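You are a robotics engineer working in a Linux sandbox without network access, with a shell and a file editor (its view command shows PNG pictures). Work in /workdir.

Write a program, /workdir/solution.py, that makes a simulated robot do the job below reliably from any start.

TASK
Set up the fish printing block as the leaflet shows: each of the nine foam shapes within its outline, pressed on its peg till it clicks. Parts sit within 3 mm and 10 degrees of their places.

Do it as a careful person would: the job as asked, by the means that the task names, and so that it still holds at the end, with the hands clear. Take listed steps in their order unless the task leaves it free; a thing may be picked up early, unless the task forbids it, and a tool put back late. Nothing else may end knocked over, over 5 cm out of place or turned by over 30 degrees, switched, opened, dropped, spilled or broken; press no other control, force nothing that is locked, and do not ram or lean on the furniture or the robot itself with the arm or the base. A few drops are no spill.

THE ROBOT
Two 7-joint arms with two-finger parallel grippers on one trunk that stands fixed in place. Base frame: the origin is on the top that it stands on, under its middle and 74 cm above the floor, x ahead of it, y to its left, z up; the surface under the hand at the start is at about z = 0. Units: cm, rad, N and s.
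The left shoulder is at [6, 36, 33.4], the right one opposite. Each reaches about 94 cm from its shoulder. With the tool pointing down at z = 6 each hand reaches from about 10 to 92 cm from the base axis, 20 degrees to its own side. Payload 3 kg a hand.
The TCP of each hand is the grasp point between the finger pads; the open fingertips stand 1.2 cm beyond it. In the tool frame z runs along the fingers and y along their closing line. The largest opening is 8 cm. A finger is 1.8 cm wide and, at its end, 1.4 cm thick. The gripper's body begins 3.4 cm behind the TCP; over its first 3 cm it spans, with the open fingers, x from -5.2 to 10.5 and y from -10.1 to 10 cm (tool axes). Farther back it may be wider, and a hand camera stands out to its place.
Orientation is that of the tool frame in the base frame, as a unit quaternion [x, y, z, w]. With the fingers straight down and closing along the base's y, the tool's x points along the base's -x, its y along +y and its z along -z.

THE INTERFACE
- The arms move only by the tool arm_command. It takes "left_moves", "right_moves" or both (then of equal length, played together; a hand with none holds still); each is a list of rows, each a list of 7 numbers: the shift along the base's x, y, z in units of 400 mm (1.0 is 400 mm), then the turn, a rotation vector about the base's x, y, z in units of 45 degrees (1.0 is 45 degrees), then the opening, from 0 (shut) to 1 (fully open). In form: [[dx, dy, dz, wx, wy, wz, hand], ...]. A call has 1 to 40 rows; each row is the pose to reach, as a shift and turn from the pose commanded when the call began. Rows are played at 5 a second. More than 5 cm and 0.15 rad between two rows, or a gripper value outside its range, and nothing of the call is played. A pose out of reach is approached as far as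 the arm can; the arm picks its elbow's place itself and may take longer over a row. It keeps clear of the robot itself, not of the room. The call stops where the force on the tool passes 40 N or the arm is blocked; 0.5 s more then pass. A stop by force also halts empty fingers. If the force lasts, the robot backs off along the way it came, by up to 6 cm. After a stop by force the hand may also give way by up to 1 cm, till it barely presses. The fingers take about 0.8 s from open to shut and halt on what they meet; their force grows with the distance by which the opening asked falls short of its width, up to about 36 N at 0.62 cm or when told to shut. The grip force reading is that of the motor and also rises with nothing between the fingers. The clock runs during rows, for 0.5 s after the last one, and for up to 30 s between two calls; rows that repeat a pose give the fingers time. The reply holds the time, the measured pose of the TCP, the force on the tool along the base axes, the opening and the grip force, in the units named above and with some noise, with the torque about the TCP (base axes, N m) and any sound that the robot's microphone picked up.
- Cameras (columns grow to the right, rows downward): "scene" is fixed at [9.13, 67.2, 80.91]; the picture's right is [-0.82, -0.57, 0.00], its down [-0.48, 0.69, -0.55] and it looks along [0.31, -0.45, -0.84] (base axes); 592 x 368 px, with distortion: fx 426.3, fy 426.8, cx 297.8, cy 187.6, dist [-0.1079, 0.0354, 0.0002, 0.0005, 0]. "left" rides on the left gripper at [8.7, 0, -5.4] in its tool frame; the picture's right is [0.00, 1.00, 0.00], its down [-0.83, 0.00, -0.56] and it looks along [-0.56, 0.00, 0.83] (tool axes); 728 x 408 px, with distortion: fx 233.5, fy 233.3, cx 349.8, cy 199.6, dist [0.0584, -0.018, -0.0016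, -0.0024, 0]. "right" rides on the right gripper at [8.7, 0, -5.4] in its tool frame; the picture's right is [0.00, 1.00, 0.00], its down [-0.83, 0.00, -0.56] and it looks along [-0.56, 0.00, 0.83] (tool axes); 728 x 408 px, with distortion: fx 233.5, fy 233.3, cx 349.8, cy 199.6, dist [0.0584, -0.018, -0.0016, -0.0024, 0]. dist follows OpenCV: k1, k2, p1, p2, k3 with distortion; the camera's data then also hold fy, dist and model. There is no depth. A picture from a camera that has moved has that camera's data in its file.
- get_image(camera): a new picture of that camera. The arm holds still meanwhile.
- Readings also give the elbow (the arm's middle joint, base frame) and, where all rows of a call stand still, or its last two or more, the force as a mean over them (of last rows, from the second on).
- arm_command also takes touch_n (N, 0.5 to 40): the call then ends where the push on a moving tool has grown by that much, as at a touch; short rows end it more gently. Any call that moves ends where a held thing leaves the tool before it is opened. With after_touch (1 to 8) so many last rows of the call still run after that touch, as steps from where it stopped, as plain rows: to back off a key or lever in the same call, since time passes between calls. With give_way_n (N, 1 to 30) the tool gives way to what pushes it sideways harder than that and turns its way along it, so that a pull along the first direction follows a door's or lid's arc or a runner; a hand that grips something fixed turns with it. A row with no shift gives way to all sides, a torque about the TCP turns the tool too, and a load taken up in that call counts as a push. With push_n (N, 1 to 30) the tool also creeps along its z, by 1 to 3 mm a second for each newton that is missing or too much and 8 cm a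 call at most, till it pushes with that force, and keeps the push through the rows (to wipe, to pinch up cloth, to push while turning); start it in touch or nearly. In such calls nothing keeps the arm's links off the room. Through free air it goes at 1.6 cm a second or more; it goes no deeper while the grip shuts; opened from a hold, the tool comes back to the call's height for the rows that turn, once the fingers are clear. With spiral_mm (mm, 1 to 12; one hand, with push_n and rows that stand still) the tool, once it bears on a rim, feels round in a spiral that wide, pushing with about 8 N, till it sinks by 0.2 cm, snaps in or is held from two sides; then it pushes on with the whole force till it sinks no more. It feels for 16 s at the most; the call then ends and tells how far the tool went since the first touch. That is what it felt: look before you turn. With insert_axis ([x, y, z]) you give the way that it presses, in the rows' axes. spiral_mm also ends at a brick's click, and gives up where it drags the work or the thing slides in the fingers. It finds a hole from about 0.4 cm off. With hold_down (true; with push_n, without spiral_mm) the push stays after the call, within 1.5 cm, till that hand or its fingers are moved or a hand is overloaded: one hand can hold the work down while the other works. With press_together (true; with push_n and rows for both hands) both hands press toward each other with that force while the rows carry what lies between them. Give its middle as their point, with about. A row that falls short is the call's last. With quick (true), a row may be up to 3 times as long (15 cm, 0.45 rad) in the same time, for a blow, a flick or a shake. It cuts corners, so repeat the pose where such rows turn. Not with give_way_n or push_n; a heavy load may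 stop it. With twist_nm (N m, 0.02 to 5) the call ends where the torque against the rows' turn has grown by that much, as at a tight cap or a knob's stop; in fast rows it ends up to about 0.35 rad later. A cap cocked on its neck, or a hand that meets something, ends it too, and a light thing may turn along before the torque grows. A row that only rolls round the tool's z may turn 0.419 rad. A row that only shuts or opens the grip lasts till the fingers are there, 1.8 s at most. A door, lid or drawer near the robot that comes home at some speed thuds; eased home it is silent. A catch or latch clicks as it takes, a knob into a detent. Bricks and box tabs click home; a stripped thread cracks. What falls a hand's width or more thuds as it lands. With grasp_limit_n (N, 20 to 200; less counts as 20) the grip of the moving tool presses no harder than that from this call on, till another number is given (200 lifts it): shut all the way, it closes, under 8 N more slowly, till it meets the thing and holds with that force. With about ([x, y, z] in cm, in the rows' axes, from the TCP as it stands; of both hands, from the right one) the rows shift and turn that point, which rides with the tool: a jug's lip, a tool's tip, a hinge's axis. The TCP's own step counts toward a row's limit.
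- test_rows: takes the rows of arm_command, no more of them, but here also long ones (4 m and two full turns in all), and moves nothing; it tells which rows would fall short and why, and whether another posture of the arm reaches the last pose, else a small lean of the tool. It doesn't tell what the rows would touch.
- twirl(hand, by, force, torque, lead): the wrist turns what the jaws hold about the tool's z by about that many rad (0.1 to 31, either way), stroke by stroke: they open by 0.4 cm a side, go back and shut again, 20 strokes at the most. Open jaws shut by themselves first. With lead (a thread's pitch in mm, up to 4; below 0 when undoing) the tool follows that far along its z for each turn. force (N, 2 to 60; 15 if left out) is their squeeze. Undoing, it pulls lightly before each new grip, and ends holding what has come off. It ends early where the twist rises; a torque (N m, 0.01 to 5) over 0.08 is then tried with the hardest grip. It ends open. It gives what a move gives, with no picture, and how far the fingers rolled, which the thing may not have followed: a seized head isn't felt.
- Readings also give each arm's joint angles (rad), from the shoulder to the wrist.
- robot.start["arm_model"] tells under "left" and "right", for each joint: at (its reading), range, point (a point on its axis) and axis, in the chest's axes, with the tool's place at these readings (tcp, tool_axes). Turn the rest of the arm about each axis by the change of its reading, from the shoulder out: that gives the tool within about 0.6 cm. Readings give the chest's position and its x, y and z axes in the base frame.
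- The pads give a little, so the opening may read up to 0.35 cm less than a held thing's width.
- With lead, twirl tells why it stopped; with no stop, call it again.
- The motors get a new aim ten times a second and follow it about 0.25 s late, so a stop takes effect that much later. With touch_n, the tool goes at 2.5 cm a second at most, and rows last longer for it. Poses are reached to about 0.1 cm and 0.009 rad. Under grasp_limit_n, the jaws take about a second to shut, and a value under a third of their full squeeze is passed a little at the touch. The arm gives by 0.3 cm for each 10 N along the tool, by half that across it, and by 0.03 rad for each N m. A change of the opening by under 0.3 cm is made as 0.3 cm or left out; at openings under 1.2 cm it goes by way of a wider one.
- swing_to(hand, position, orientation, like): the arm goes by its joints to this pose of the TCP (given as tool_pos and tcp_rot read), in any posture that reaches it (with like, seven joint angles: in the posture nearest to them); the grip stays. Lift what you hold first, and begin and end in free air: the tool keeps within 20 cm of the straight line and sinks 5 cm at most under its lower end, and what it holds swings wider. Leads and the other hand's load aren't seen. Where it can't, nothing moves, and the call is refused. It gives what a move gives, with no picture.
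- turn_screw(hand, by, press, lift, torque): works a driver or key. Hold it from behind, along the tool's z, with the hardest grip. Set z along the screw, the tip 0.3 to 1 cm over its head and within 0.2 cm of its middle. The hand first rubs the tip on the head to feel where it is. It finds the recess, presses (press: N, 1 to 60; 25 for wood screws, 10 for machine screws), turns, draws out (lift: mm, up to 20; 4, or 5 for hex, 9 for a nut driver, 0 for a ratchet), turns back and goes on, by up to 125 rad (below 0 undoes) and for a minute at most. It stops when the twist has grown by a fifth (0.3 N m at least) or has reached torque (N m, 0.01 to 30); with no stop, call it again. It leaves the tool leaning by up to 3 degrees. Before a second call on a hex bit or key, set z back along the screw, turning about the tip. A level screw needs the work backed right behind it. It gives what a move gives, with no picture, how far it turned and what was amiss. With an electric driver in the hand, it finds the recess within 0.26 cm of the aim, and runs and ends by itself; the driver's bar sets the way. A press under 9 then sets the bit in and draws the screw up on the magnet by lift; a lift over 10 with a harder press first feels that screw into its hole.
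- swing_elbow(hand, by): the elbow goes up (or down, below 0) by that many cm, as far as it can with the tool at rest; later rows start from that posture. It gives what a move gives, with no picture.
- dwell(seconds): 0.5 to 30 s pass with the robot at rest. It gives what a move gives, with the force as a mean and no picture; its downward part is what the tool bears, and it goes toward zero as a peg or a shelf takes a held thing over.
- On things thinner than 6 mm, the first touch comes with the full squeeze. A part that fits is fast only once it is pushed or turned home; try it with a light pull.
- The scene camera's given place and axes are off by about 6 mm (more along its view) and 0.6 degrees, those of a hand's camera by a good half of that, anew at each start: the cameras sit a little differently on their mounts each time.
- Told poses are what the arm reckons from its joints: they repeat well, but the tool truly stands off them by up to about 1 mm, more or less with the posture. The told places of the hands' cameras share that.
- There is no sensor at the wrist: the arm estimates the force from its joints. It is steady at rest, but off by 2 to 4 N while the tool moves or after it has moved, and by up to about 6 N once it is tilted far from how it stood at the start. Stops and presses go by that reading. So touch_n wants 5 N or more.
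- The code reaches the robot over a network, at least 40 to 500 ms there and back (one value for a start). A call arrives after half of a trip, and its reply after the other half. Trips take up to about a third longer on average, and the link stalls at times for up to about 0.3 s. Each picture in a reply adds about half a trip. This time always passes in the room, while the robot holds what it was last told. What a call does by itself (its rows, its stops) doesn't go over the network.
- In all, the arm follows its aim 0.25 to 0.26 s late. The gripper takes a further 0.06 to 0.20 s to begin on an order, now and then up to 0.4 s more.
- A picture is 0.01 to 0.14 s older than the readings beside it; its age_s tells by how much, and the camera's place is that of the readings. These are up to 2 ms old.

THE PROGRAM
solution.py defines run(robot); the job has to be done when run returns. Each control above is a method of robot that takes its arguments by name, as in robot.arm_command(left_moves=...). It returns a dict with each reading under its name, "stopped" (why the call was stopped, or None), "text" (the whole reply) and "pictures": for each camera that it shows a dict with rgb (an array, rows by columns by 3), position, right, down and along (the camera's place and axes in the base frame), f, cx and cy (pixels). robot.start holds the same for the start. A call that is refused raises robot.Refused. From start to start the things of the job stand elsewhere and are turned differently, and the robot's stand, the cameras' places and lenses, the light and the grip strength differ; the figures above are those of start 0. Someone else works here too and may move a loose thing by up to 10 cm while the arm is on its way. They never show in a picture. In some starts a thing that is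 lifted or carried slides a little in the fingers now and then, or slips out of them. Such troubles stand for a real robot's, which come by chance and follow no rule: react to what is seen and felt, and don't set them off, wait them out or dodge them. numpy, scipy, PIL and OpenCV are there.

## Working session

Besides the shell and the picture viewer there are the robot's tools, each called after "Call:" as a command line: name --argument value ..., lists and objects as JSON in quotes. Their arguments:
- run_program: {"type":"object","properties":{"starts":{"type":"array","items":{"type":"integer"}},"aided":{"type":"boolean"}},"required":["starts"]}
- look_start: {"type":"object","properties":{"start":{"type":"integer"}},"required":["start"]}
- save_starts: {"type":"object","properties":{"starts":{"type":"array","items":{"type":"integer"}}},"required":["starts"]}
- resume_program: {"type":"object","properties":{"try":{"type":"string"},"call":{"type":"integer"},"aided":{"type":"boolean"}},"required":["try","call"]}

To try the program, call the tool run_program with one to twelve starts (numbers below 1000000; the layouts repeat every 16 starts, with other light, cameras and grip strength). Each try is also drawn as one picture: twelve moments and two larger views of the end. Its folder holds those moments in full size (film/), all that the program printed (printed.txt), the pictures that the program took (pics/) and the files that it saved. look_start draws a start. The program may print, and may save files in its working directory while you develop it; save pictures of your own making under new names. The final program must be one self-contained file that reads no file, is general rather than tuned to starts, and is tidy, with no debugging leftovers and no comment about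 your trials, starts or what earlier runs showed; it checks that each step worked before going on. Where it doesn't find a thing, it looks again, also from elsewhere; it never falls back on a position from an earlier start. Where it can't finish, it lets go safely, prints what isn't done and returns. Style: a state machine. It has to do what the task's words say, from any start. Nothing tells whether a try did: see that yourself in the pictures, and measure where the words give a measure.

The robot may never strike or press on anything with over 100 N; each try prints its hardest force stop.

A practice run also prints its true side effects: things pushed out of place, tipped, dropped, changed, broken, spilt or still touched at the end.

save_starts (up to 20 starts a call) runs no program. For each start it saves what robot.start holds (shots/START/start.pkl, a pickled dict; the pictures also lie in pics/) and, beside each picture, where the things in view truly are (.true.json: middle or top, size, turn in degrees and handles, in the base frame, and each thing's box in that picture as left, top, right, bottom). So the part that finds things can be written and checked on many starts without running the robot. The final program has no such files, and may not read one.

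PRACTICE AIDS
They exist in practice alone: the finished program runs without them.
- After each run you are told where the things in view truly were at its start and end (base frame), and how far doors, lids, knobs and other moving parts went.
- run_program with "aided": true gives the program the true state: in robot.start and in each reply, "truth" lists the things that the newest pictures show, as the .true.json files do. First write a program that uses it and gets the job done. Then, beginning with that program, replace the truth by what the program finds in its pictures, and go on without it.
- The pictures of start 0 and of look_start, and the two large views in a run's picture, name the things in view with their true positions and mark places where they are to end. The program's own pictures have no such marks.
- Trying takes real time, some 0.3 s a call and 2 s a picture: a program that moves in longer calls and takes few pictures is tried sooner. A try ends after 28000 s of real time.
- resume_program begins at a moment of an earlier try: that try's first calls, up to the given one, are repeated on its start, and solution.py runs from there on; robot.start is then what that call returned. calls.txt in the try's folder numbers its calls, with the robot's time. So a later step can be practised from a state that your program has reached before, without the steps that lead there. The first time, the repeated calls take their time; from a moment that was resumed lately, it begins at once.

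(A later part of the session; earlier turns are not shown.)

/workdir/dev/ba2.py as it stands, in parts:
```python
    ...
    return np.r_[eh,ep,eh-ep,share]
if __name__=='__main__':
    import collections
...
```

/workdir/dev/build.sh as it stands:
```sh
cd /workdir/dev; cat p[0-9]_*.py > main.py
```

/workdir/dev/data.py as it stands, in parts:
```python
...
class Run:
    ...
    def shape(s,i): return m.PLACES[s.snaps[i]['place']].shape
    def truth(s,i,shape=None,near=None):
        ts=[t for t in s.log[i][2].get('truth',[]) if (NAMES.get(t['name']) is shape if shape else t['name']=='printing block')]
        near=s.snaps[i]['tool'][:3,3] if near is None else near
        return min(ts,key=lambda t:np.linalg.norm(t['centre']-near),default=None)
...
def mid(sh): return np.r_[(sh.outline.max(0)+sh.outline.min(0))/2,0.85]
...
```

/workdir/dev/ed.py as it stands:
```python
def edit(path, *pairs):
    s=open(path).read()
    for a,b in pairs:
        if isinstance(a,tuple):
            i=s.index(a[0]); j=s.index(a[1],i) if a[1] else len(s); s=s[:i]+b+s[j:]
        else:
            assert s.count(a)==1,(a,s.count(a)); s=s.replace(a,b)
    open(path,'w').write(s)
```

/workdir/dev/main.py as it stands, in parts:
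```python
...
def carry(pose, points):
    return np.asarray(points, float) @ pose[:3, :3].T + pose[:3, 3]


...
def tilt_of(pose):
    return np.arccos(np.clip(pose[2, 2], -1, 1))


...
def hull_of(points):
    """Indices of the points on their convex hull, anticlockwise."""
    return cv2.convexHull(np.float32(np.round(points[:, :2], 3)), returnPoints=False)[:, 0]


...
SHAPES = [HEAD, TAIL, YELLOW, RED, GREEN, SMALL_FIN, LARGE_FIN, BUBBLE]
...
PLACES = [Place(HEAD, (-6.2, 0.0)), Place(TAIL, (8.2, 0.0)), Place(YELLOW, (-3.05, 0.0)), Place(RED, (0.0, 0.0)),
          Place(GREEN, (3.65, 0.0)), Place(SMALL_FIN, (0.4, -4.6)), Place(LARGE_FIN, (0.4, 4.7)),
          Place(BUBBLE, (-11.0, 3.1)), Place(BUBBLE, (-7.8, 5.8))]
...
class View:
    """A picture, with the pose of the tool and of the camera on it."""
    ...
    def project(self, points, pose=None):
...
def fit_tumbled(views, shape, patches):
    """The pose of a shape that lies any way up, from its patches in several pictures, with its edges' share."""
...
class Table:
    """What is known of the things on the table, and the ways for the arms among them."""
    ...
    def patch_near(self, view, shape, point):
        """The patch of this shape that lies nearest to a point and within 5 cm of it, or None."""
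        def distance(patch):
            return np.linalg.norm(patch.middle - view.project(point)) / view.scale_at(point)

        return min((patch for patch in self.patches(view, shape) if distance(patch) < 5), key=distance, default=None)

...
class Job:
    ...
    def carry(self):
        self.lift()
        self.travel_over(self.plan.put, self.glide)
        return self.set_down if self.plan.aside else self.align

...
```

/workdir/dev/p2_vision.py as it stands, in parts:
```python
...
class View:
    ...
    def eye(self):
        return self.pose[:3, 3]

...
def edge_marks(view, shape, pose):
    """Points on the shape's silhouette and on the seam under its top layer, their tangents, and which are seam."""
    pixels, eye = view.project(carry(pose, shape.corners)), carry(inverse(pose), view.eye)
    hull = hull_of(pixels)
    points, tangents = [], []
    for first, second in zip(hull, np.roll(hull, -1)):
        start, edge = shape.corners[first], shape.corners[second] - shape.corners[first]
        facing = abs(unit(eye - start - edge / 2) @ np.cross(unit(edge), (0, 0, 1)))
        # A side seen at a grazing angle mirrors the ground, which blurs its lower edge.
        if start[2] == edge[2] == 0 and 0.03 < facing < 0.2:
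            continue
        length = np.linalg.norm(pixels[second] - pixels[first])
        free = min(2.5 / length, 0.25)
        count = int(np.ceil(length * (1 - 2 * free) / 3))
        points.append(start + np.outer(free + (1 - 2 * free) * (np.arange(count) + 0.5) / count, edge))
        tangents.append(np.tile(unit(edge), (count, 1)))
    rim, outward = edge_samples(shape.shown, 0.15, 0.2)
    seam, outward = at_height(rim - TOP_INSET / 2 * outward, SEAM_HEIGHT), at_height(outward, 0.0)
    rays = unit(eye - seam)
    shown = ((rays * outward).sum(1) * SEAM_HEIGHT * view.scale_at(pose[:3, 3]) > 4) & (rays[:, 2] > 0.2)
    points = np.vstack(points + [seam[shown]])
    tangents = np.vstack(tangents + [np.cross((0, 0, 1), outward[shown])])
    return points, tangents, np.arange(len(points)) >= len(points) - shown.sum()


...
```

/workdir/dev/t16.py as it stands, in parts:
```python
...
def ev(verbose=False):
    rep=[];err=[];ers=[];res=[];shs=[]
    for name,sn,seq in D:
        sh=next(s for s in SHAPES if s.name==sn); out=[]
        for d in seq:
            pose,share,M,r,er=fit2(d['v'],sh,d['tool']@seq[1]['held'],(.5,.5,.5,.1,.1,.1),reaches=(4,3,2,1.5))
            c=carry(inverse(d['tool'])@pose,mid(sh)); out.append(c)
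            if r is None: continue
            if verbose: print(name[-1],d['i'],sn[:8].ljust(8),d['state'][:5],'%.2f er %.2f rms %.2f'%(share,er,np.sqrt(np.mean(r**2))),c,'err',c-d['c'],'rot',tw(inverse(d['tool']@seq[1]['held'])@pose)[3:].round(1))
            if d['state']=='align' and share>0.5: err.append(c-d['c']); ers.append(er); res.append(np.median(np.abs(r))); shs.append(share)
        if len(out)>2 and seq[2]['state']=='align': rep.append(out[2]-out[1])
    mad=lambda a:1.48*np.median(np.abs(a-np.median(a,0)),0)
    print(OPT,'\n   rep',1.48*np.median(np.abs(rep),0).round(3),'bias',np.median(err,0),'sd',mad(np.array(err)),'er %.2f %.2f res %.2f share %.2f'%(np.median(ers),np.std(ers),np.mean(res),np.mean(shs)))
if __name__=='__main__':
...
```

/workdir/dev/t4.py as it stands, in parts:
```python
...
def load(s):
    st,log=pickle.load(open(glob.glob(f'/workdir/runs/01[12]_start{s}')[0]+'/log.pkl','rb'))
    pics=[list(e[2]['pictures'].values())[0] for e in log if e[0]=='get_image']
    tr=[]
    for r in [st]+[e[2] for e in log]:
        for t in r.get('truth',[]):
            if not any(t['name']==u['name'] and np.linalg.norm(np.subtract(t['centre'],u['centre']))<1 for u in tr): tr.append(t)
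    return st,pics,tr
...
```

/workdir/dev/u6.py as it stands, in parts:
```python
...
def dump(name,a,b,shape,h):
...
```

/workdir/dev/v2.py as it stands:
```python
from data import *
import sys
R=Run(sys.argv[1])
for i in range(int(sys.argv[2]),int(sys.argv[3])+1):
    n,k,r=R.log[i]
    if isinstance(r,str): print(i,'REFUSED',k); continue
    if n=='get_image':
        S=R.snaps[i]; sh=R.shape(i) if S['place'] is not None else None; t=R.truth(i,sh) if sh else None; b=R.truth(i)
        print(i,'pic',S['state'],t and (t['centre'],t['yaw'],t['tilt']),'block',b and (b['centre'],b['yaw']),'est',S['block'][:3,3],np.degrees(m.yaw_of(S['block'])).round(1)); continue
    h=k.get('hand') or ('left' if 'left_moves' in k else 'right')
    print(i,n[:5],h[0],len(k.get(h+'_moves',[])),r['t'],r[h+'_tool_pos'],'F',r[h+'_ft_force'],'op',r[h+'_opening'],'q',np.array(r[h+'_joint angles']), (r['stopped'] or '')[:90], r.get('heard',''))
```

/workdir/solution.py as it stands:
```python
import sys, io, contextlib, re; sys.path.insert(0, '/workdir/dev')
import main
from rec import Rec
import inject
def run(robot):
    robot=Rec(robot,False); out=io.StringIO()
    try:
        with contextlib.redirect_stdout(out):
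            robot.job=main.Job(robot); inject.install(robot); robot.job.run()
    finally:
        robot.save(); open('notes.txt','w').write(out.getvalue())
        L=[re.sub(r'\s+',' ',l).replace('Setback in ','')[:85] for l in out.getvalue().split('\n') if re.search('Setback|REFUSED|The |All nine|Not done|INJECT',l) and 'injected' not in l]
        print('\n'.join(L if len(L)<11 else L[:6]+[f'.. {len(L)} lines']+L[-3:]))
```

```bash
cd /workdir/runs; grep -A28 -m1 "Setback BUG" 020_start41/notes.txt | grep File | cut -c1-120;  grep -A28 -m1 "Setback BUG" 020_start54/notes.txt | grep -A1 File | cut -c1-160; cat > ../dev/story.sh <<'EOF'
grep -E "INJECT|Setback in|examined|aside (True|False)|The |lying: sure False|limit at" /workdir/runs/$1/notes.txt | sed -E 's/ +/ /g; s/Setback in //; s/-0.00/0/g; s/\{.*//' | cut -c1-${3:-110} | sed -n "${2:-1,200}p"
EOF
sh ../dev/story.sh 020_start41 3,36
```

```text
  File "/workdir/dev/main.py", line 1403, in run
  File "/workdir/dev/main.py", line 1699, in examine
  File "/workdir/dev/main.py", line 675, in fit_tumbled
  File "/workdir/dev/main.py", line 605, in fit_edges
  File "/workdir/dev/main.py", line 586, in match_edges
  File "/workdir/dev/main.py", line 331, in profiles
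  File "/workdir/dev/main.py", line 331, in <genexpr>
  File "/workdir/dev/main.py", line 310, in sample
  File "/workdir/dev/main.py", line 1403, in run
    state = state()
  File "/workdir/dev/main.py", line 1760, in carry
    self.travel_over(self.plan.put, self.glide)
--
  File "/workdir/dev/main.py", line 1457, in travel_over
    move(stance.above)
--
  File "/workdir/dev/main.py", line 1492, in glide
    self.checked(arm.play([arm.twist_to(pose) for pose in stretch]))
--
  File "/workdir/dev/main.py", line 915, in play
    return self.link.call("arm_command", **{f"{self.side}_moves": rows}, **options)
--
  File "/workdir/dev/main.py", line 860, in call
    reply = getattr(self.robot, control)(**arguments)
  File "/workdir/dev/rec.py", line 16, in f
    if s.hook: s.hook(name, kw)
--
  File "/workdir/dev/inject.py", line 30, in hook
    a.rise(m.SWING_HEIGHT-a.pose[2,3]); job.travel(s.joints)
 153.8 s yellow stripe: left aside False at [40.1 16.1 0. ] grip 0.0 leans 0 0
INJECT block yellow stripe [ 25. -16. 8.]
 189.5 s align: injected drop
 218.1 s examine: cannot reshape array of size 0 into shape (0,newaxis,2)
 245.9 s examine: cannot reshape array of size 0 into shape (0,newaxis,2)
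 273.9 s examine: cannot reshape array of size 0 into shape (0,newaxis,2)
 301.9 s examine: cannot reshape array of size 0 into shape (0,newaxis,2)
 330.1 s examine: cannot reshape array of size 0 into shape (0,newaxis,2)
 358.1 s examine: cannot reshape array of size 0 into shape (0,newaxis,2)
 386.1 s examined: views 4 share 0.87 at [ 24.09 -16.12 3.51] tilt 3 low 2.60
 386.1 s yellow stripe: left aside True at [ 24. -16.1 2.7] grip 2.8 leans 0 0.05
 412.9 s The yellow stripe is left out.
 412.9 s red stripe: left aside False at [ 25.6 -28.9 0. ] grip 0.0 leans 0 0
 455.6 s green stripe: left aside False at [32.6 6.6 0. ] grip 0.0 leans 0 0
 500.4 s small fin: left aside False at [49.8 12.7 0. ] grip 0.0 leans 0 0
INJECT side small fin [40. 7. 16.]
 531.5 s carry: injected drop
 541.0 s small fin: right aside True at [51.5 2.6 0. ] grip 0.5 leans 0 0
 551.0 s lying: sure False share 0.24 socket 0.00
 569.9 s examined: views 4 share 0.83 at [51.3 2.21 1.24] tilt 91 low 0.02
 569.9 s small fin: right aside True at [50.6 1.7 1.3] grip 13.4 leans 0 -0.90
 329 arm_c r t 580.8 [51.74, 1.74, 5.79] F [-0.3, 0.1, -0.8] op 0.0 21.1 
 580.8 s carry: stopped in row 2 (right hand): the force on the tool passed its limit at 41 N (the readings ar
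 596.0 s small fin: right aside True at [52.6 1.6 0. ] grip 0.5 leans 0 0
 599.9 s lying: sure False share 0.27 socket 0.00
 617.6 s examined: views 4 share 0.89 at [52.14 1.38 1.26] tilt 91 low 0.03
 617.6 s small fin: right aside True at [51.5 0.9 1.3] grip 14.3 leans -0.90 0.20
 668.0 s examined: views 4 share 0.97 at [43.46 3.11 1.26] tilt 89 low -0.04
 668.0 s small fin: right aside True at [43.4 2.3 1.3] grip 8.7 leans -0.90 0.35
 700.1 s small fin: left aside False at [43.6 2.6 0. ] grip 0.0 leans 0 0
 709.0 s small fin: left aside False at [43.6 3.3 0. ] grip 0.0 leans 0 0
 745.9 s large fin: right aside False at [ 46.1 -35.5 0. ] grip 0.0 leans 0 0
 439 arm_c r t 783.5 [27.81, -8.66, 5.53] F [0.3, -0.2, 0.3] op 0.0 0.1 
 786.8 s bubble: left aside True at [ 28.9 -37.4 0. ] grip 1.2 leans -0.30 -0.30
```

```bash
cd /workdir/runs; sh ../dev/story.sh 020_start41 41,70;  echo; sh ../dev/story.sh 020_start50 1,28; grep -B14 -m1 "Setback BUG" 020_start41/notes.txt | grep pic | tr '\n' ' '
```

```text
 916.5 s bubble: left aside False at [35. 3. 0.] grip 0.0 leans 0.00 0
 963.2 s yellow stripe: right aside True at [38. 21.2 0. ] grip 0.0 leans 0 0
 992.2 s yellow stripe: right aside True at [37.4 20.3 0. ] grip 0.0 leans 0.00 0
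1010.9 s yellow stripe: right aside True at [37.3 20.4 0. ] grip 0.0 leans 0 0
1029.8 s yellow stripe: right aside True at [37.2 20.3 0. ] grip 0.0 leans 0.00 0
1048.4 s yellow stripe: right aside True at [37.3 20.4 0. ] grip 0.0 leans 0.00 0
1067.7 s yellow stripe: right aside True at [37.5 20.4 0. ] grip 0.0 leans 0.00 0
1087.0 s yellow stripe: right aside True at [37.3 20.3 0. ] grip 0.0 leans 0.00 0
1106.1 s yellow stripe: right aside True at [37.4 20.3 0. ] grip 0.0 leans 0.00 0
1125.0 s yellow stripe: right aside True at [37.4 20.3 0. ] grip 0.0 leans 0 0
1144.1 s yellow stripe: right aside True at [37.4 20.3 0. ] grip 0.0 leans 0 0
1163.7 s yellow stripe: right aside True at [37.3 20.3 0. ] grip 0.0 leans 0 0
1183.0 s yellow stripe: right aside True at [37.3 20.4 0. ] grip 0.0 leans 0 0
1202.4 s yellow stripe: right aside True at [37.3 20.4 0. ] grip 0.0 leans 0.00 0
1222.1 s yellow stripe: right aside True at [37.3 20.4 0. ] grip 0.0 leans 0.00 0
1241.5 s yellow stripe: right aside True at [37.4 20.4 0. ] grip 0.0 leans 0.00 0
1260.3 s yellow stripe: right aside True at [37.4 20.4 0. ] grip 0.0 leans 0 0
1278.8 s The yellow stripe is left out.
1283.1 s yellow stripe: right aside True at [37.5 20.5 0. ] grip 0.0 leans 0 0
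1305.9 s yellow stripe: right aside True at [37.3 20.4 0. ] grip 0.0 leans 0 0
1325.0 s yellow stripe: right aside True at [37.3 20.4 0. ] grip 0.0 leans 0.00 0
1344.0 s yellow stripe: right aside True at [37.4 20.4 0. ] grip 0.0 leans 0 0
1363.2 s yellow stripe: right aside True at [37.3 20.4 0. ] grip 0.0 leans 0.00 0
1382.2 s yellow stripe: right aside True at [37.3 20.4 0. ] grip 0.0 leans 0.00 0
1401.3 s yellow stripe: right aside True at [37.4 20.4 0. ] grip 0.0 leans 0 0
1420.6 s yellow stripe: right aside True at [37.3 20.4 0. ] grip 0.0 leans 0 0
1439.6 s yellow stripe: right aside True at [37.4 20.3 0. ] grip 0.0 leans 0 0
1459.3 s yellow stripe: right aside True at [37.3 20.3 0. ] grip 0.0 leans 0.00 0
1478.4 s yellow stripe: right aside True at [37.3 20.3 0. ] grip 0.0 leans 0 0
1497.0 s yellow stripe: right aside True at [37.4 20.4 0. ] grip 0.0 leans 0 0

 46.3 s head: left aside False at [ 13.4 -12.7 -0. ] grip 0.0 leans 0 0.00
 54.5 s head: left aside False at [ 13.3 -12.8 0. ] grip 0.0 leans 0 0
INJECT high head [47. 38. 21.]
 81.5 s carry: injected drop
 91.1 s head: left aside True at [48.7 32.5 0. ] grip 1.8 leans 0 0
 96.2 s lying: sure False share 0.94 socket 1.00
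 116.3 s examine: cannot reshape array of size 0 into shape (0,newaxis,2)
 128.5 s head: left aside True at [48.6 32.6 0. ] grip 1.8 leans 0 0
 133.6 s lying: sure False share 0.92 socket 1.00
 153.6 s examine: cannot reshape array of size 0 into shape (0,newaxis,2)
 165.9 s head: left aside True at [48.5 32.6 0. ] grip 1.8 leans 0 0
 171.1 s lying: sure False share 0.96 socket 1.00
 191.1 s examine: cannot reshape array of size 0 into shape (0,newaxis,2)
 203.2 s head: left aside True at [48.6 32.6 0. ] grip 1.8 leans 0 0
 208.6 s lying: sure False share 0.94 socket 1.00
 228.9 s examine: cannot reshape array of size 0 into shape (0,newaxis,2)
 241.0 s head: left aside False at [48.6 32.6 0. ] grip 0.0 leans 0 0
 246.7 s lying: sure False share 0.86 socket 1.00
 246.7 s The head is left out.
 246.7 s tail: right aside True at [26. 31.8 0. ] grip 1.4 leans 0.35 0.35
 273.1 s tail: right aside False at [38. 21.1 -0. ] grip 0.0 leans 0.00 0
 309.7 s yellow stripe: right aside False at [43.5 26. -0. ] grip 0.0 leans 0 0
 348.3 s red stripe: left aside False at [ 30.3 -19.9 0. ] grip 0.0 leans 0 0
 387.4 s green stripe: left aside False at [18.2 0.4 0. ] grip 0.0 leans 0 0
 401.0 s carry: 'NoneType' object has no attribute 'joints'
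 412.8 s green stripe: right aside False at [36.7 23.9 0. ] grip 0.0 leans 0 0
 454.0 s small fin: left aside False at [51. 35.2 0. ] grip 0.0 leans 0 0
 494.3 s large fin: left aside False at [ 45.5 -25.3 0. ] grip 0.0 leans 0 0
   pic 105    pic 108    pic 110    pic 112    pic 114    pic 117    pic 119 
```

```bash
cd /workdir/dev; cat > mkex.py <<'EOF'
from data import *
import re
items=[]
for d in sorted(glob.glob('/workdir/runs/01[679]*/log.pkl')+glob.glob('/workdir/runs/0[2-9]*/log.pkl')):
    R=Run(d.split('/')[3]); groups=[]; last=None
    for i,S in R.snaps.items():
        if S['state']=='examine':
            if last!='examine': groups.append([])
            groups[-1].append(i)
        last=S['state']
    seen=set()
    for g in groups:
        S=R.snaps[g[0]]; sh=R.shape(g[0]); near=[m.carry(p,sh.middle) for k,p,sure in S['loose'] if m.SHAPES[k] is sh and not sure][0]
        t=next((t for t in (R.truth(i,sh,near) for i in g) if t),None)
        key=str(t and (t['centre'],t['tilt']))
        if key in seen: continue
        seen.add(key)
        items.append(dict(run=R.name,g=g,S=[R.snaps[i] for i in g],pics=[R.log[i][2]['pictures'][R.snaps[i]['side']] for i in g],near=near,t=t))
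pickle.dump(items,open('exam.pkl','wb')); print(len(items))
EOF
python mkex.py; cat > be.py <<'EOF'
from data import *
import traceback,time
items=pickle.load(open('exam.pkl','rb'))
def prep(x):
    S=x['S'][0]; T=m.Table([]); T.block=S['block']; T.leaflet=S['leaflet']; T.covered=[m.PLACES[k] for k in S['covered']]; sh=m.PLACES[S['place']].shape
    vs=[m.View(p,s['tool'],s['mount'],s['tint']) for p,s in zip(x['pics'],x['S'])]; ps=[T.patch_near(v,sh,x['near']) for v in vs]
    return T,sh,[v for v,p in zip(vs,ps) if p],[p for p in ps if p]
if __name__=='__main__':
  for k,x in enumerate(items):
    if sys.argv[1:] and str(k) not in sys.argv[1:]: continue
    T,sh,vs,ps=prep(x); t=x['t']; t0=time.time()
    try:
        share,pose=m.fit_tumbled(vs,sh,ps); c=m.carry(pose,mid(sh))
        print(k,x['run'],x['g'][0],sh.name,len(vs),'share %.2f'%share,'err',c-t['centre'],'tilt %.0f'%np.degrees(m.tilt_of(pose)),'true',t['tilt'],t['centre'],'%.1fs'%(time.time()-t0))
    except Exception as e: print(k,x['run'],x['g'][0],sh.name,len(vs),'ERR',e,t and (t['centre'],t['tilt']))
EOF
python be.py
```

```text
22
0 016_start5 303 small fin 4 share 0.77 err [ 0.08 -0.06  0.09] tilt 2 true 0 [28.3, 6.0, 3.5] 0.5s
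1 017_start7 84 tail 4 share 0.83 err [0.06 0.02 0.05] tilt 18 true 17 [17.9, 1.3, 4.0] 0.6s
2 019_start37 217 large fin 4 share 0.88 err [ 0.02 -0.02  0.  ] tilt 90 true 90 [44.9, -15.7, 1.3] 0.6s
3 019_start37 240 large fin 4 share 0.87 err [-0.02 -0.01  0.  ] tilt 89 true 90 [44.7, -16.1, 1.3] 0.7s
4 020_start41 112 yellow stripe 4 ERR cannot reshape array of size 0 into shape (0,newaxis,2) ([24.1, -16.1, 3.5], 0)
5 020_start41 314 small fin 4 share 0.83 err [0.   0.01 0.04] tilt 91 true 90 [51.3, 2.2, 1.2] 0.6s
6 020_start41 341 small fin 4 share 0.89 err [ 0.04 -0.02  0.06] tilt 91 true 90 [52.1, 1.4, 1.2] 0.6s
7 020_start41 365 small fin 4 share 0.97 err [ 0.06  0.01 -0.04] tilt 89 true 90 [43.4, 3.1, 1.3] 0.5s
8 020_start50 63 head 4 ERR cannot reshape array of size 0 into shape (0,newaxis,2) ([48.2, 32.4, 0.9], 180)
9 020_start50 544 head 4 share 0.82 err [-0.02  0.05 -0.07] tilt 90 true 90 [41.1, 26.8, 1.8] 0.7s
10 020_start51 157 green stripe 4 ERR cannot reshape array of size 0 into shape (0,newaxis,2) ([30.8, -3.9, 3.5], 180)
11 020_start51 579 bubble 4 share 0.89 err [-0.08  0.05 -0.02] tilt 89 true 90 [38.0, 20.2, 1.3] 0.5s
12 020_start51 630 green stripe 4 ERR cannot reshape array of size 0 into shape (0,newaxis,2) ([31.3, -3.8, 3.5], 180)
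13 020_start51 950 green stripe 4 ERR cannot reshape array of size 0 into shape (0,newaxis,2) ([31.5, -3.7, 3.5], 180)
14 020_start51 1157 small fin 4 share 0.88 err [-0.03  0.02 -0.01] tilt 89 true 90 [17.4, 2.4, 1.2] 0.5s
15 020_start51 1189 small fin 4 share 0.90 err [-0.01  0.03 -0.01] tilt 90 true 90 [21.2, 3.9, 1.2] 0.6s
16 020_start51 1212 small fin 4 share 0.95 err [-0.07  0.03 -0.03] tilt 90 true 90 [18.8, 3.6, 1.2] 0.5s
17 020_start52 97 yellow stripe 4 ERR cannot reshape array of size 0 into shape (0,newaxis,2) ([48.3, 18.4, 0.9], 0)
18 020_start52 171 yellow stripe 4 share 0.95 err [-0.09  0.03  0.02] tilt 90 true 90 [38.8, 22.9, 1.4] 0.7s
19 020_start53 205 small fin 4 share 0.88 err [ 0.   -0.02 -0.03] tilt 89 true 90 [50.7, -31.4, 1.3] 0.6s
20 020_start54 140 yellow stripe 4 ERR cannot reshape array of size 0 into shape (0,newaxis,2) ([38.0, 6.4, 3.5], 180)
21 020_start54 485 yellow stripe 4 share 0.79 err [-0.   -0.01  0.04] tilt 91 true 90 [41.3, 7.1, 1.4] 0.7s
```

```bash
cd /workdir/dev; cat > /tmp/d.py <<'EOF'
from be import *
T,sh,vs,ps=prep(items[17])
o=m.edge_marks
def em(v,s,p):
    r=o(v,s,p)
    if len(r[0])==0:
        px=v.project(m.carry(p,s.corners)); print(p, px.round(1), m.hull_of(px), v.eye)
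    return r
m.edge_marks=em
try: m.fit_tumbled(vs,sh,ps)
except Exception: pass
EOF
PYTHONPATH=. python /tmp/d.py | head -40
```

```text
Traceback (most recent call last):
  File "/tmp/d.py", line 1, in <module>
    from be import *
  File "/workdir/dev/be.py", line 1, in <module>
    from data import *
  File "/workdir/dev/data.py", line 1, in <module>
    import pickle,numpy as np,sys,glob,cv2,os
ModuleNotFoundError: No module named 'cv2'
```

```bash
cd /workdir/dev; cp /tmp/d.py d.py; python d.py | head -40
```

```text
[[-0.96 -0.28  0.03 48.31]
 [-0.28  0.96  0.   18.41]
 [-0.03 -0.01 -1.    1.54]
 [ 0.    0.    0.    1.  ]] [[330.4 221.6]
 [325.2 213. ]
 [320.6 204.1]
 [316.6 195.2]
 [372.7 179.4]
 [374.  189.1]
 [374.7 199. ]
 [374.8 209.1]
 [331.4 220.8]
 [326.5 212.6]
 [322.1 204.2]
 [318.3 195.7]
 [371.5 180.8]
 [372.7 190. ]
 [373.3 199.4]
 [373.4 208.9]
 [332.3 219. ]
 [328.  211.8]
 [323.8 203.7]
 [320.6 196.7]
 [370.  182.9]
 [371.  190.4]
 [371.6 199.5]
 [371.7 207.9]] [0 1 2 3 4 5 6 7] [48.02 18.42 23.16]
```

```bash
cd /workdir/dev; cat > e.py <<'EOF'
from ed import edit
edit('p2_vision.py',("if start[2] == edge[2] == 0 and 0.03 < facing < 0.2:","if start[2] == edge[2] == 0 < eye[2] and 0.03 < facing < 0.2:"))
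EOF
python e.py; sh build.sh; python be.py 4 8 10 12 13 17 20; sh story.sh 020_start51 4,200 | grep -v "cannot reshape" | cut -c1-100 | awk 'NR<32 || NR>62'
```

```text
4 020_start41 112 yellow stripe 4 share 0.83 err [-0.05 -0.02 -0.01] tilt 2 true 0 [24.1, -16.1, 3.5] 0.6s
8 020_start50 63 head 4 share 0.79 err [-0.04  0.02 -0.08] tilt 180 true 180 [48.2, 32.4, 0.9] 0.6s
10 020_start51 157 green stripe 4 share 0.77 err [-0.    0.03 -0.08] tilt 179 true 180 [30.8, -3.9, 3.5] 0.5s
12 020_start51 630 green stripe 4 share 0.72 err [ 0.04  0.   -0.04] tilt 179 true 180 [31.3, -3.8, 3.5] 0.6s
13 020_start51 950 green stripe 4 share 0.72 err [ 0.03  0.05 -0.05] tilt 179 true 180 [31.5, -3.7, 3.5] 0.6s
17 020_start52 97 yellow stripe 4 share 0.93 err [ 0.03  0.01 -0.04] tilt 2 true 0 [48.3, 18.4, 0.9] 0.7s
20 020_start54 140 yellow stripe 4 share 0.74 err [ 0.08 -0.02 -0.  ] tilt 179 true 180 [38.0, 6.4, 3.5] 0.6s
 156.4 s red stripe: left aside False at [ 21.4 -21.2 0.1] grip 0.0 leans 0 0
 167.3 s red stripe: left aside False at [ 20.9 -21.2 0. ] grip 0.0 leans 0 0
 198.0 s green stripe: left aside False at [20.2 -9.9 0.1] grip 0.0 leans 0 0
INJECT block green stripe [36. -2. 9.]
 214.3 s align: injected drop
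 391.2 s The green stripe is left out.
 391.2 s small fin: left aside False at [47.4 37.3 0. ] grip 0.0 leans 0 0
 404.2 s carry: stopped (left hand): the held thing left the tool; the commanded pose is now the mea
 411.6 s small fin: right aside True at [54.4 16.5 0. ] grip 2.2 leans 0 0
 428.2 s grasp: the fingers shut to 0.0 cm, not 4.5
 438.7 s small fin: right aside True at [54.3 15.5 0.1] grip 3.5 leans -0.30 -0.30
 462.1 s small fin: right aside False at [44.9 24. 0.1] grip 0.0 leans 0 0
 514.5 s lower: the part does not go on its peg
 523.5 s small fin: right aside False at [41.5 24.1 0. ] grip 0.0 leans 0.00 0
 420 arm_c r t 577.2 [31.93, 0.75, 5.56] F [0.4, -0.2, 0.2] op 2.45 35.3 
 577.2 s lower: the part does not go on its peg
 586.9 s small fin: right aside False at [41.4 24. 0. ] grip 0.0 leans 0.00 0
 437 arm_c r t 602.1 [32.06, 0.72, 5.54] F [-0.9, 0.3, 1.0] op 2.45 35.8 
 447 arm_c r t 611.5 [32.06, 0.68, 5.58] F [-0.3, 2.4, 1.5] op 2.45 35.6 
 462 arm_c r t 626.5 [31.9, 0.8, 5.57] F [-0.1, 1.4, 0.9] op 2.45 35.9 
 636.8 s lower: the part does not go on its peg
 646.0 s small fin: right aside False at [41.4 24. 0. ] grip 0.0 leans 0.00 0
 490 arm_c r t 662.4 [31.92, 0.64, 5.56] F [0.0, 1.0, 3.2] op 2.45 36.2 
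 662.4 s lower: stopped in row 1 (right hand): the force on the tool passed its limit at 40 N (the r
 672.1 s The small fin is left out.
 672.1 s large fin: right aside False at [19.7 -1.1 0.1] grip 0.0 leans 0 0
 709.1 s bubble: right aside False at [ 50. -18.7 0.1] grip 0.0 leans 0 0
 743.6 s bubble: left aside True at [ 30.2 -39.2 0.1] grip 1.2 leans -0.30 -0.30
INJECT side bubble [27. 18. 13.]
 779.1 s carry: injected drop
 788.3 s bubble: right aside False at [37.8 20.7 0. ] grip 0.0 leans 0 0
1617.7 s small fin: left aside True at [18.2 2.3 1.3] grip 11.4 leans 0 -0.90
 1173 arm_c l t 1633.7 [17.37, 2.41, 3.25] F [-3.9, -0.4, 7.1] op 2.53 36.3 
1633.7 s carry: stopped in row 2 (left hand): the force on the tool passed its limit at 40 N (the re
1649.5 s small fin: right aside False at [20.7 3.8 0. ] grip 0.0 leans 0.00 0
1659.4 s lying: sure False share 0.32 socket 0.00
1684.3 s examined: views 4 share 0.90 at [21.19 3.93 1.19] tilt 90 low -0.05
1684.3 s small fin: right aside True at [20.6 3.3 1.3] grip 10.4 leans -0.60 0.35
1694.7 s grasp: the fingers shut to 0.0 cm, not 3.3
1722.7 s examined: views 4 share 0.95 at [18.73 3.63 1.17] tilt 90 low -0.06
1722.7 s The small fin is left out.
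```

```bash
cd /workdir/dev; grep -A12 "411.6 s  small fin" ../runs/020_start51/notes.txt | grep -o "pic [0-9]*" | tr '\n' ' '; python v2.py 020_start51 277 285 | cut -c1-125; sh story.sh 020_start53 | grep -A9 INJECT | head -14;  sh story.sh 020_start52 | grep -A5 "INJECT side"; sh story.sh 020_start51 | grep -A7 "INJECT side"; sh story.sh 020_start50 | grep -A9 "examined" | head -20; grep -B3 -A3 "sure False" ../runs/020_start52/notes.txt | head -8
```

```text
pic 297 pic 303 pic 306 pic 308 277 swing l 0 395.0 [47.84, 37.35, 11.67] F [-1.4, -0.3, -0.1] op 8.01 q [ 0.97  0.12 -0.96  2.66  0.26  0.42 -0.24]  
278 pic approach ([47.7, 37.2, 0.9], -118.0, 0) block ([36.9, 0.6, 1.7], -97.0) est [36.95  0.54  2.62] -96.4
279 arm_c l 3 396.5 [48.22, 37.1, 4.76] F [-1.4, 0.9, 1.1] op 4.9 q [ 0.69  0.38 -0.57  2.58  0.73  0.31 -0.58]  
280 arm_c l 4 398.4 [48.13, 37.09, 1.57] F [-1.4, -0.5, 0.9] op 4.9 q [ 0.61  0.48 -0.46  2.53  0.87  0.27 -0.69]  
281 arm_c l 2 399.9 [48.07, 37.14, 1.57] F [-0.9, -1.5, 1.3] op 2.45 q [ 0.6   0.48 -0.45  2.54  0.88  0.25 -0.7 ]  
282 arm_c l 3 401.1 [48.12, 37.14, 7.25] F [-1.8, -0.5, 0.0] op 2.45 q [ 0.81  0.31 -0.72  2.62  0.6   0.34 -0.48]  
283 arm_c l 3 402.4 [48.09, 37.1, 11.44] F [-1.0, 0.9, 0.4] op 2.45 q [ 1.    0.14 -0.97  2.66  0.28  0.41 -0.25]  
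284 swing l 0 404.2 [55.13, 18.52, 16.71] F [-1.4, -0.5, 1.0] op 0.0 q [ 0.97  0.3  -0.62  2.17  0.11  0.92 -0.27] stopped (l
285 arm_c l 1 405.0 [55.1, 18.69, 17.67] F [-2.2, -1.6, 0.9] op 0.0 q [ 0.97  0.28 -0.62  2.17  0.09  0.93 -0.26]  
INJECT flip small fin [ 50. -32. 17.]
 339.4 s carry: injected drop
 350.3 s small fin: right aside False at [ 51. -32. 0.1] grip 0.0 leans 0 0
 354.6 s lying: sure False share 0.24 socket 0.00
 377.0 s examined: views 4 share 0.88 at [ 50.7 -31.42 1.27] tilt 89 low -0.01
 377.0 s small fin: right aside True at [ 51.1 -32.2 1.4] grip 10.6 leans 0.00 -0.90
 221 arm_c r t 395.9 [50.68, -31.44, 3.17] F [-0.6, 0.8, 2.8] op 2.84 33.1 
 395.9 s carry: stopped in row 2 (right hand): the force on the tool passed its limit at 40 N (the readings ar
 412.6 s small fin: left aside False at [ 37.3 -21.7 0.1] grip 0.0 leans 0 0
 422.7 s small fin: left aside False at [ 37. -21.1 0.1] grip 0.0 leans 0 0
--
INJECT belief bubble 4.1
 510.0 s bubble: left aside True at [ 21.7 -17.3 0.1] grip 0.0 leans 0 0
 542.5 s bubble: right aside False at [29.1 -9. 0.1] grip 0.0 leans 0.00 0
INJECT side yellow stripe [40. 28. 12.]
 308.5 s carry: injected drop
 322.2 s yellow stripe: right aside False at [39. 23.6 0.1] grip 0.0 leans 0 0
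 325.4 s lying: sure False share 0.51 socket 0.00
 349.2 s examined: views 4 share 0.95 at [38.71 22.93 1.37] tilt 90 low 0.06
 349.2 s yellow stripe: right aside True at [38.3 22.2 1.5] grip 5.7 leans 0.35 -0.90
INJECT side bubble [27. 18. 13.]
 779.1 s carry: injected drop
 788.3 s bubble: right aside False at [37.8 20.7 0. ] grip 0.0 leans 0 0
 799.4 s lying: sure False share 0.39 socket 0.00
 821.2 s examined: views 4 share 0.89 at [37.92 20.25 1.28] tilt 89 low -0.05
 821.2 s bubble: right aside True at [38.7 19.8 1.3] grip 7.4 leans 0.35 -0.90
 849.4 s bubble: right aside False at [20.5 2.6 0.1] grip 0.0 leans 0.00 0
 901.5 s examine: cannot reshape array of size 0 into shape (0,newaxis,2)
 875.2 s examined: views 4 share 0.75 at [48.55 32.57 0.84] tilt 180 low -0.02
 875.2 s head: left aside True at [48.6 32.6 1.7] grip 18.1 leans 0.35 -0.90
 918.0 s examined: views 4 share 0.82 at [41.07 26.85 2.11] tilt 90 low -0.04
 918.0 s head: right aside True at [41.7 26.3 2.3] grip 5.3 leans 0.35 -0.90
 953.7 s head: right aside True at [41.6 27. -0. ] grip 0.0 leans 0 0
 972.8 s head: right aside True at [40.5 27. -0. ] grip 0.0 leans 0.00 0
 989.6 s head: right aside True at [40.5 27.1 -0. ] grip 0.0 leans 0.00 0
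1006.1 s head: right aside True at [40.5 27. -0. ] grip 0.0 leans 0.00 0
1023.6 s head: right aside True at [40.6 26.9 -0. ] grip 0.0 leans 0 0
1040.6 s head: right aside True at [40.5 27. -0. ] grip 0.0 leans 0 0
1056.8 s head: right aside True at [40.6 27. -0. ] grip 0.0 leans 0.00 0
1073.2 s head: right aside True at [40.6 27. -0. ] grip 0.0 leans 0 0
 150.4 s  yellow stripe: right aside False at [48.2 18.6  0.1] grip 0.0 leans -0.00 -0.00
 150.4 s  approach
   pic 92
 161.6 s  lying: sure False share 0.42 socket 0.00
 161.6 s  choose
 161.6 s  examine
   pic 97
--
```

```bash
cd /workdir; ls; ls dev; wc -l dev/p*.py; cat dev/devsol.sh dev/final.sh dev/build.sh; cat dev/scenario.json
```

```text
dev
pics
runs
shots
solution.py
start0
__pycache__
align.pkl
ba.pkl
ba.py
ba2.py
be.py
bh.py
build.sh
cam0.py
col.py
d.py
data.py
devsol.sh
e.py
ed.py
ex.py
exam.pkl
exlib.py
fallback_018.py
final.sh
he.py
held.pkl
held2.pkl
inject.py
lint.py
main.py
mkalign.py
mkex.py
mkheld.py
mosaic.py
ne.py
old
p1_model.py
p2_vision.py
p3_arm.py
p4_plan.py
p5_job.py
peg.py
rec.py
replay.py
scenario.json
show.py
slides.py
story.sh
swings.pkl
t1.py
t10.py
t11.py
t12.py
t13.py
t14.py
t15.py
t16.py
t17.py
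t18.py
t19.py
t2.py
t20.py
t21.py
t22.py
t3.py
t4.py
t5.py
t6.py
t7.py
t8.py
t9.py
u1.py
u10.py
u2.py
u3.py
u4.py
u5.py
u6.py
u7.py
u8.py
u9.py
v1.py
v2.py
v3.py
v4.py
v5.py
wrapper.py
  246 dev/p1_model.py
  430 dev/p2_vision.py
  261 dev/p3_arm.py
  416 dev/p4_plan.py
  585 dev/p5_job.py
   20 dev/peg.py
 1958 total
cd /workdir/dev; sh build.sh; cp wrapper.py /workdir/solution.py
cd /workdir/dev; sh build.sh; grep -v '# DEV$' main.py > /workdir/solution.py; python -c "import ast;ast.parse(open('/workdir/solution.py').read())"; wc -l /workdir/solution.py
cd /workdir/dev; cat p[0-9]_*.py > main.py
{"kinds":["block","block","peg","side","flip","high","belief"],"n":3}
```

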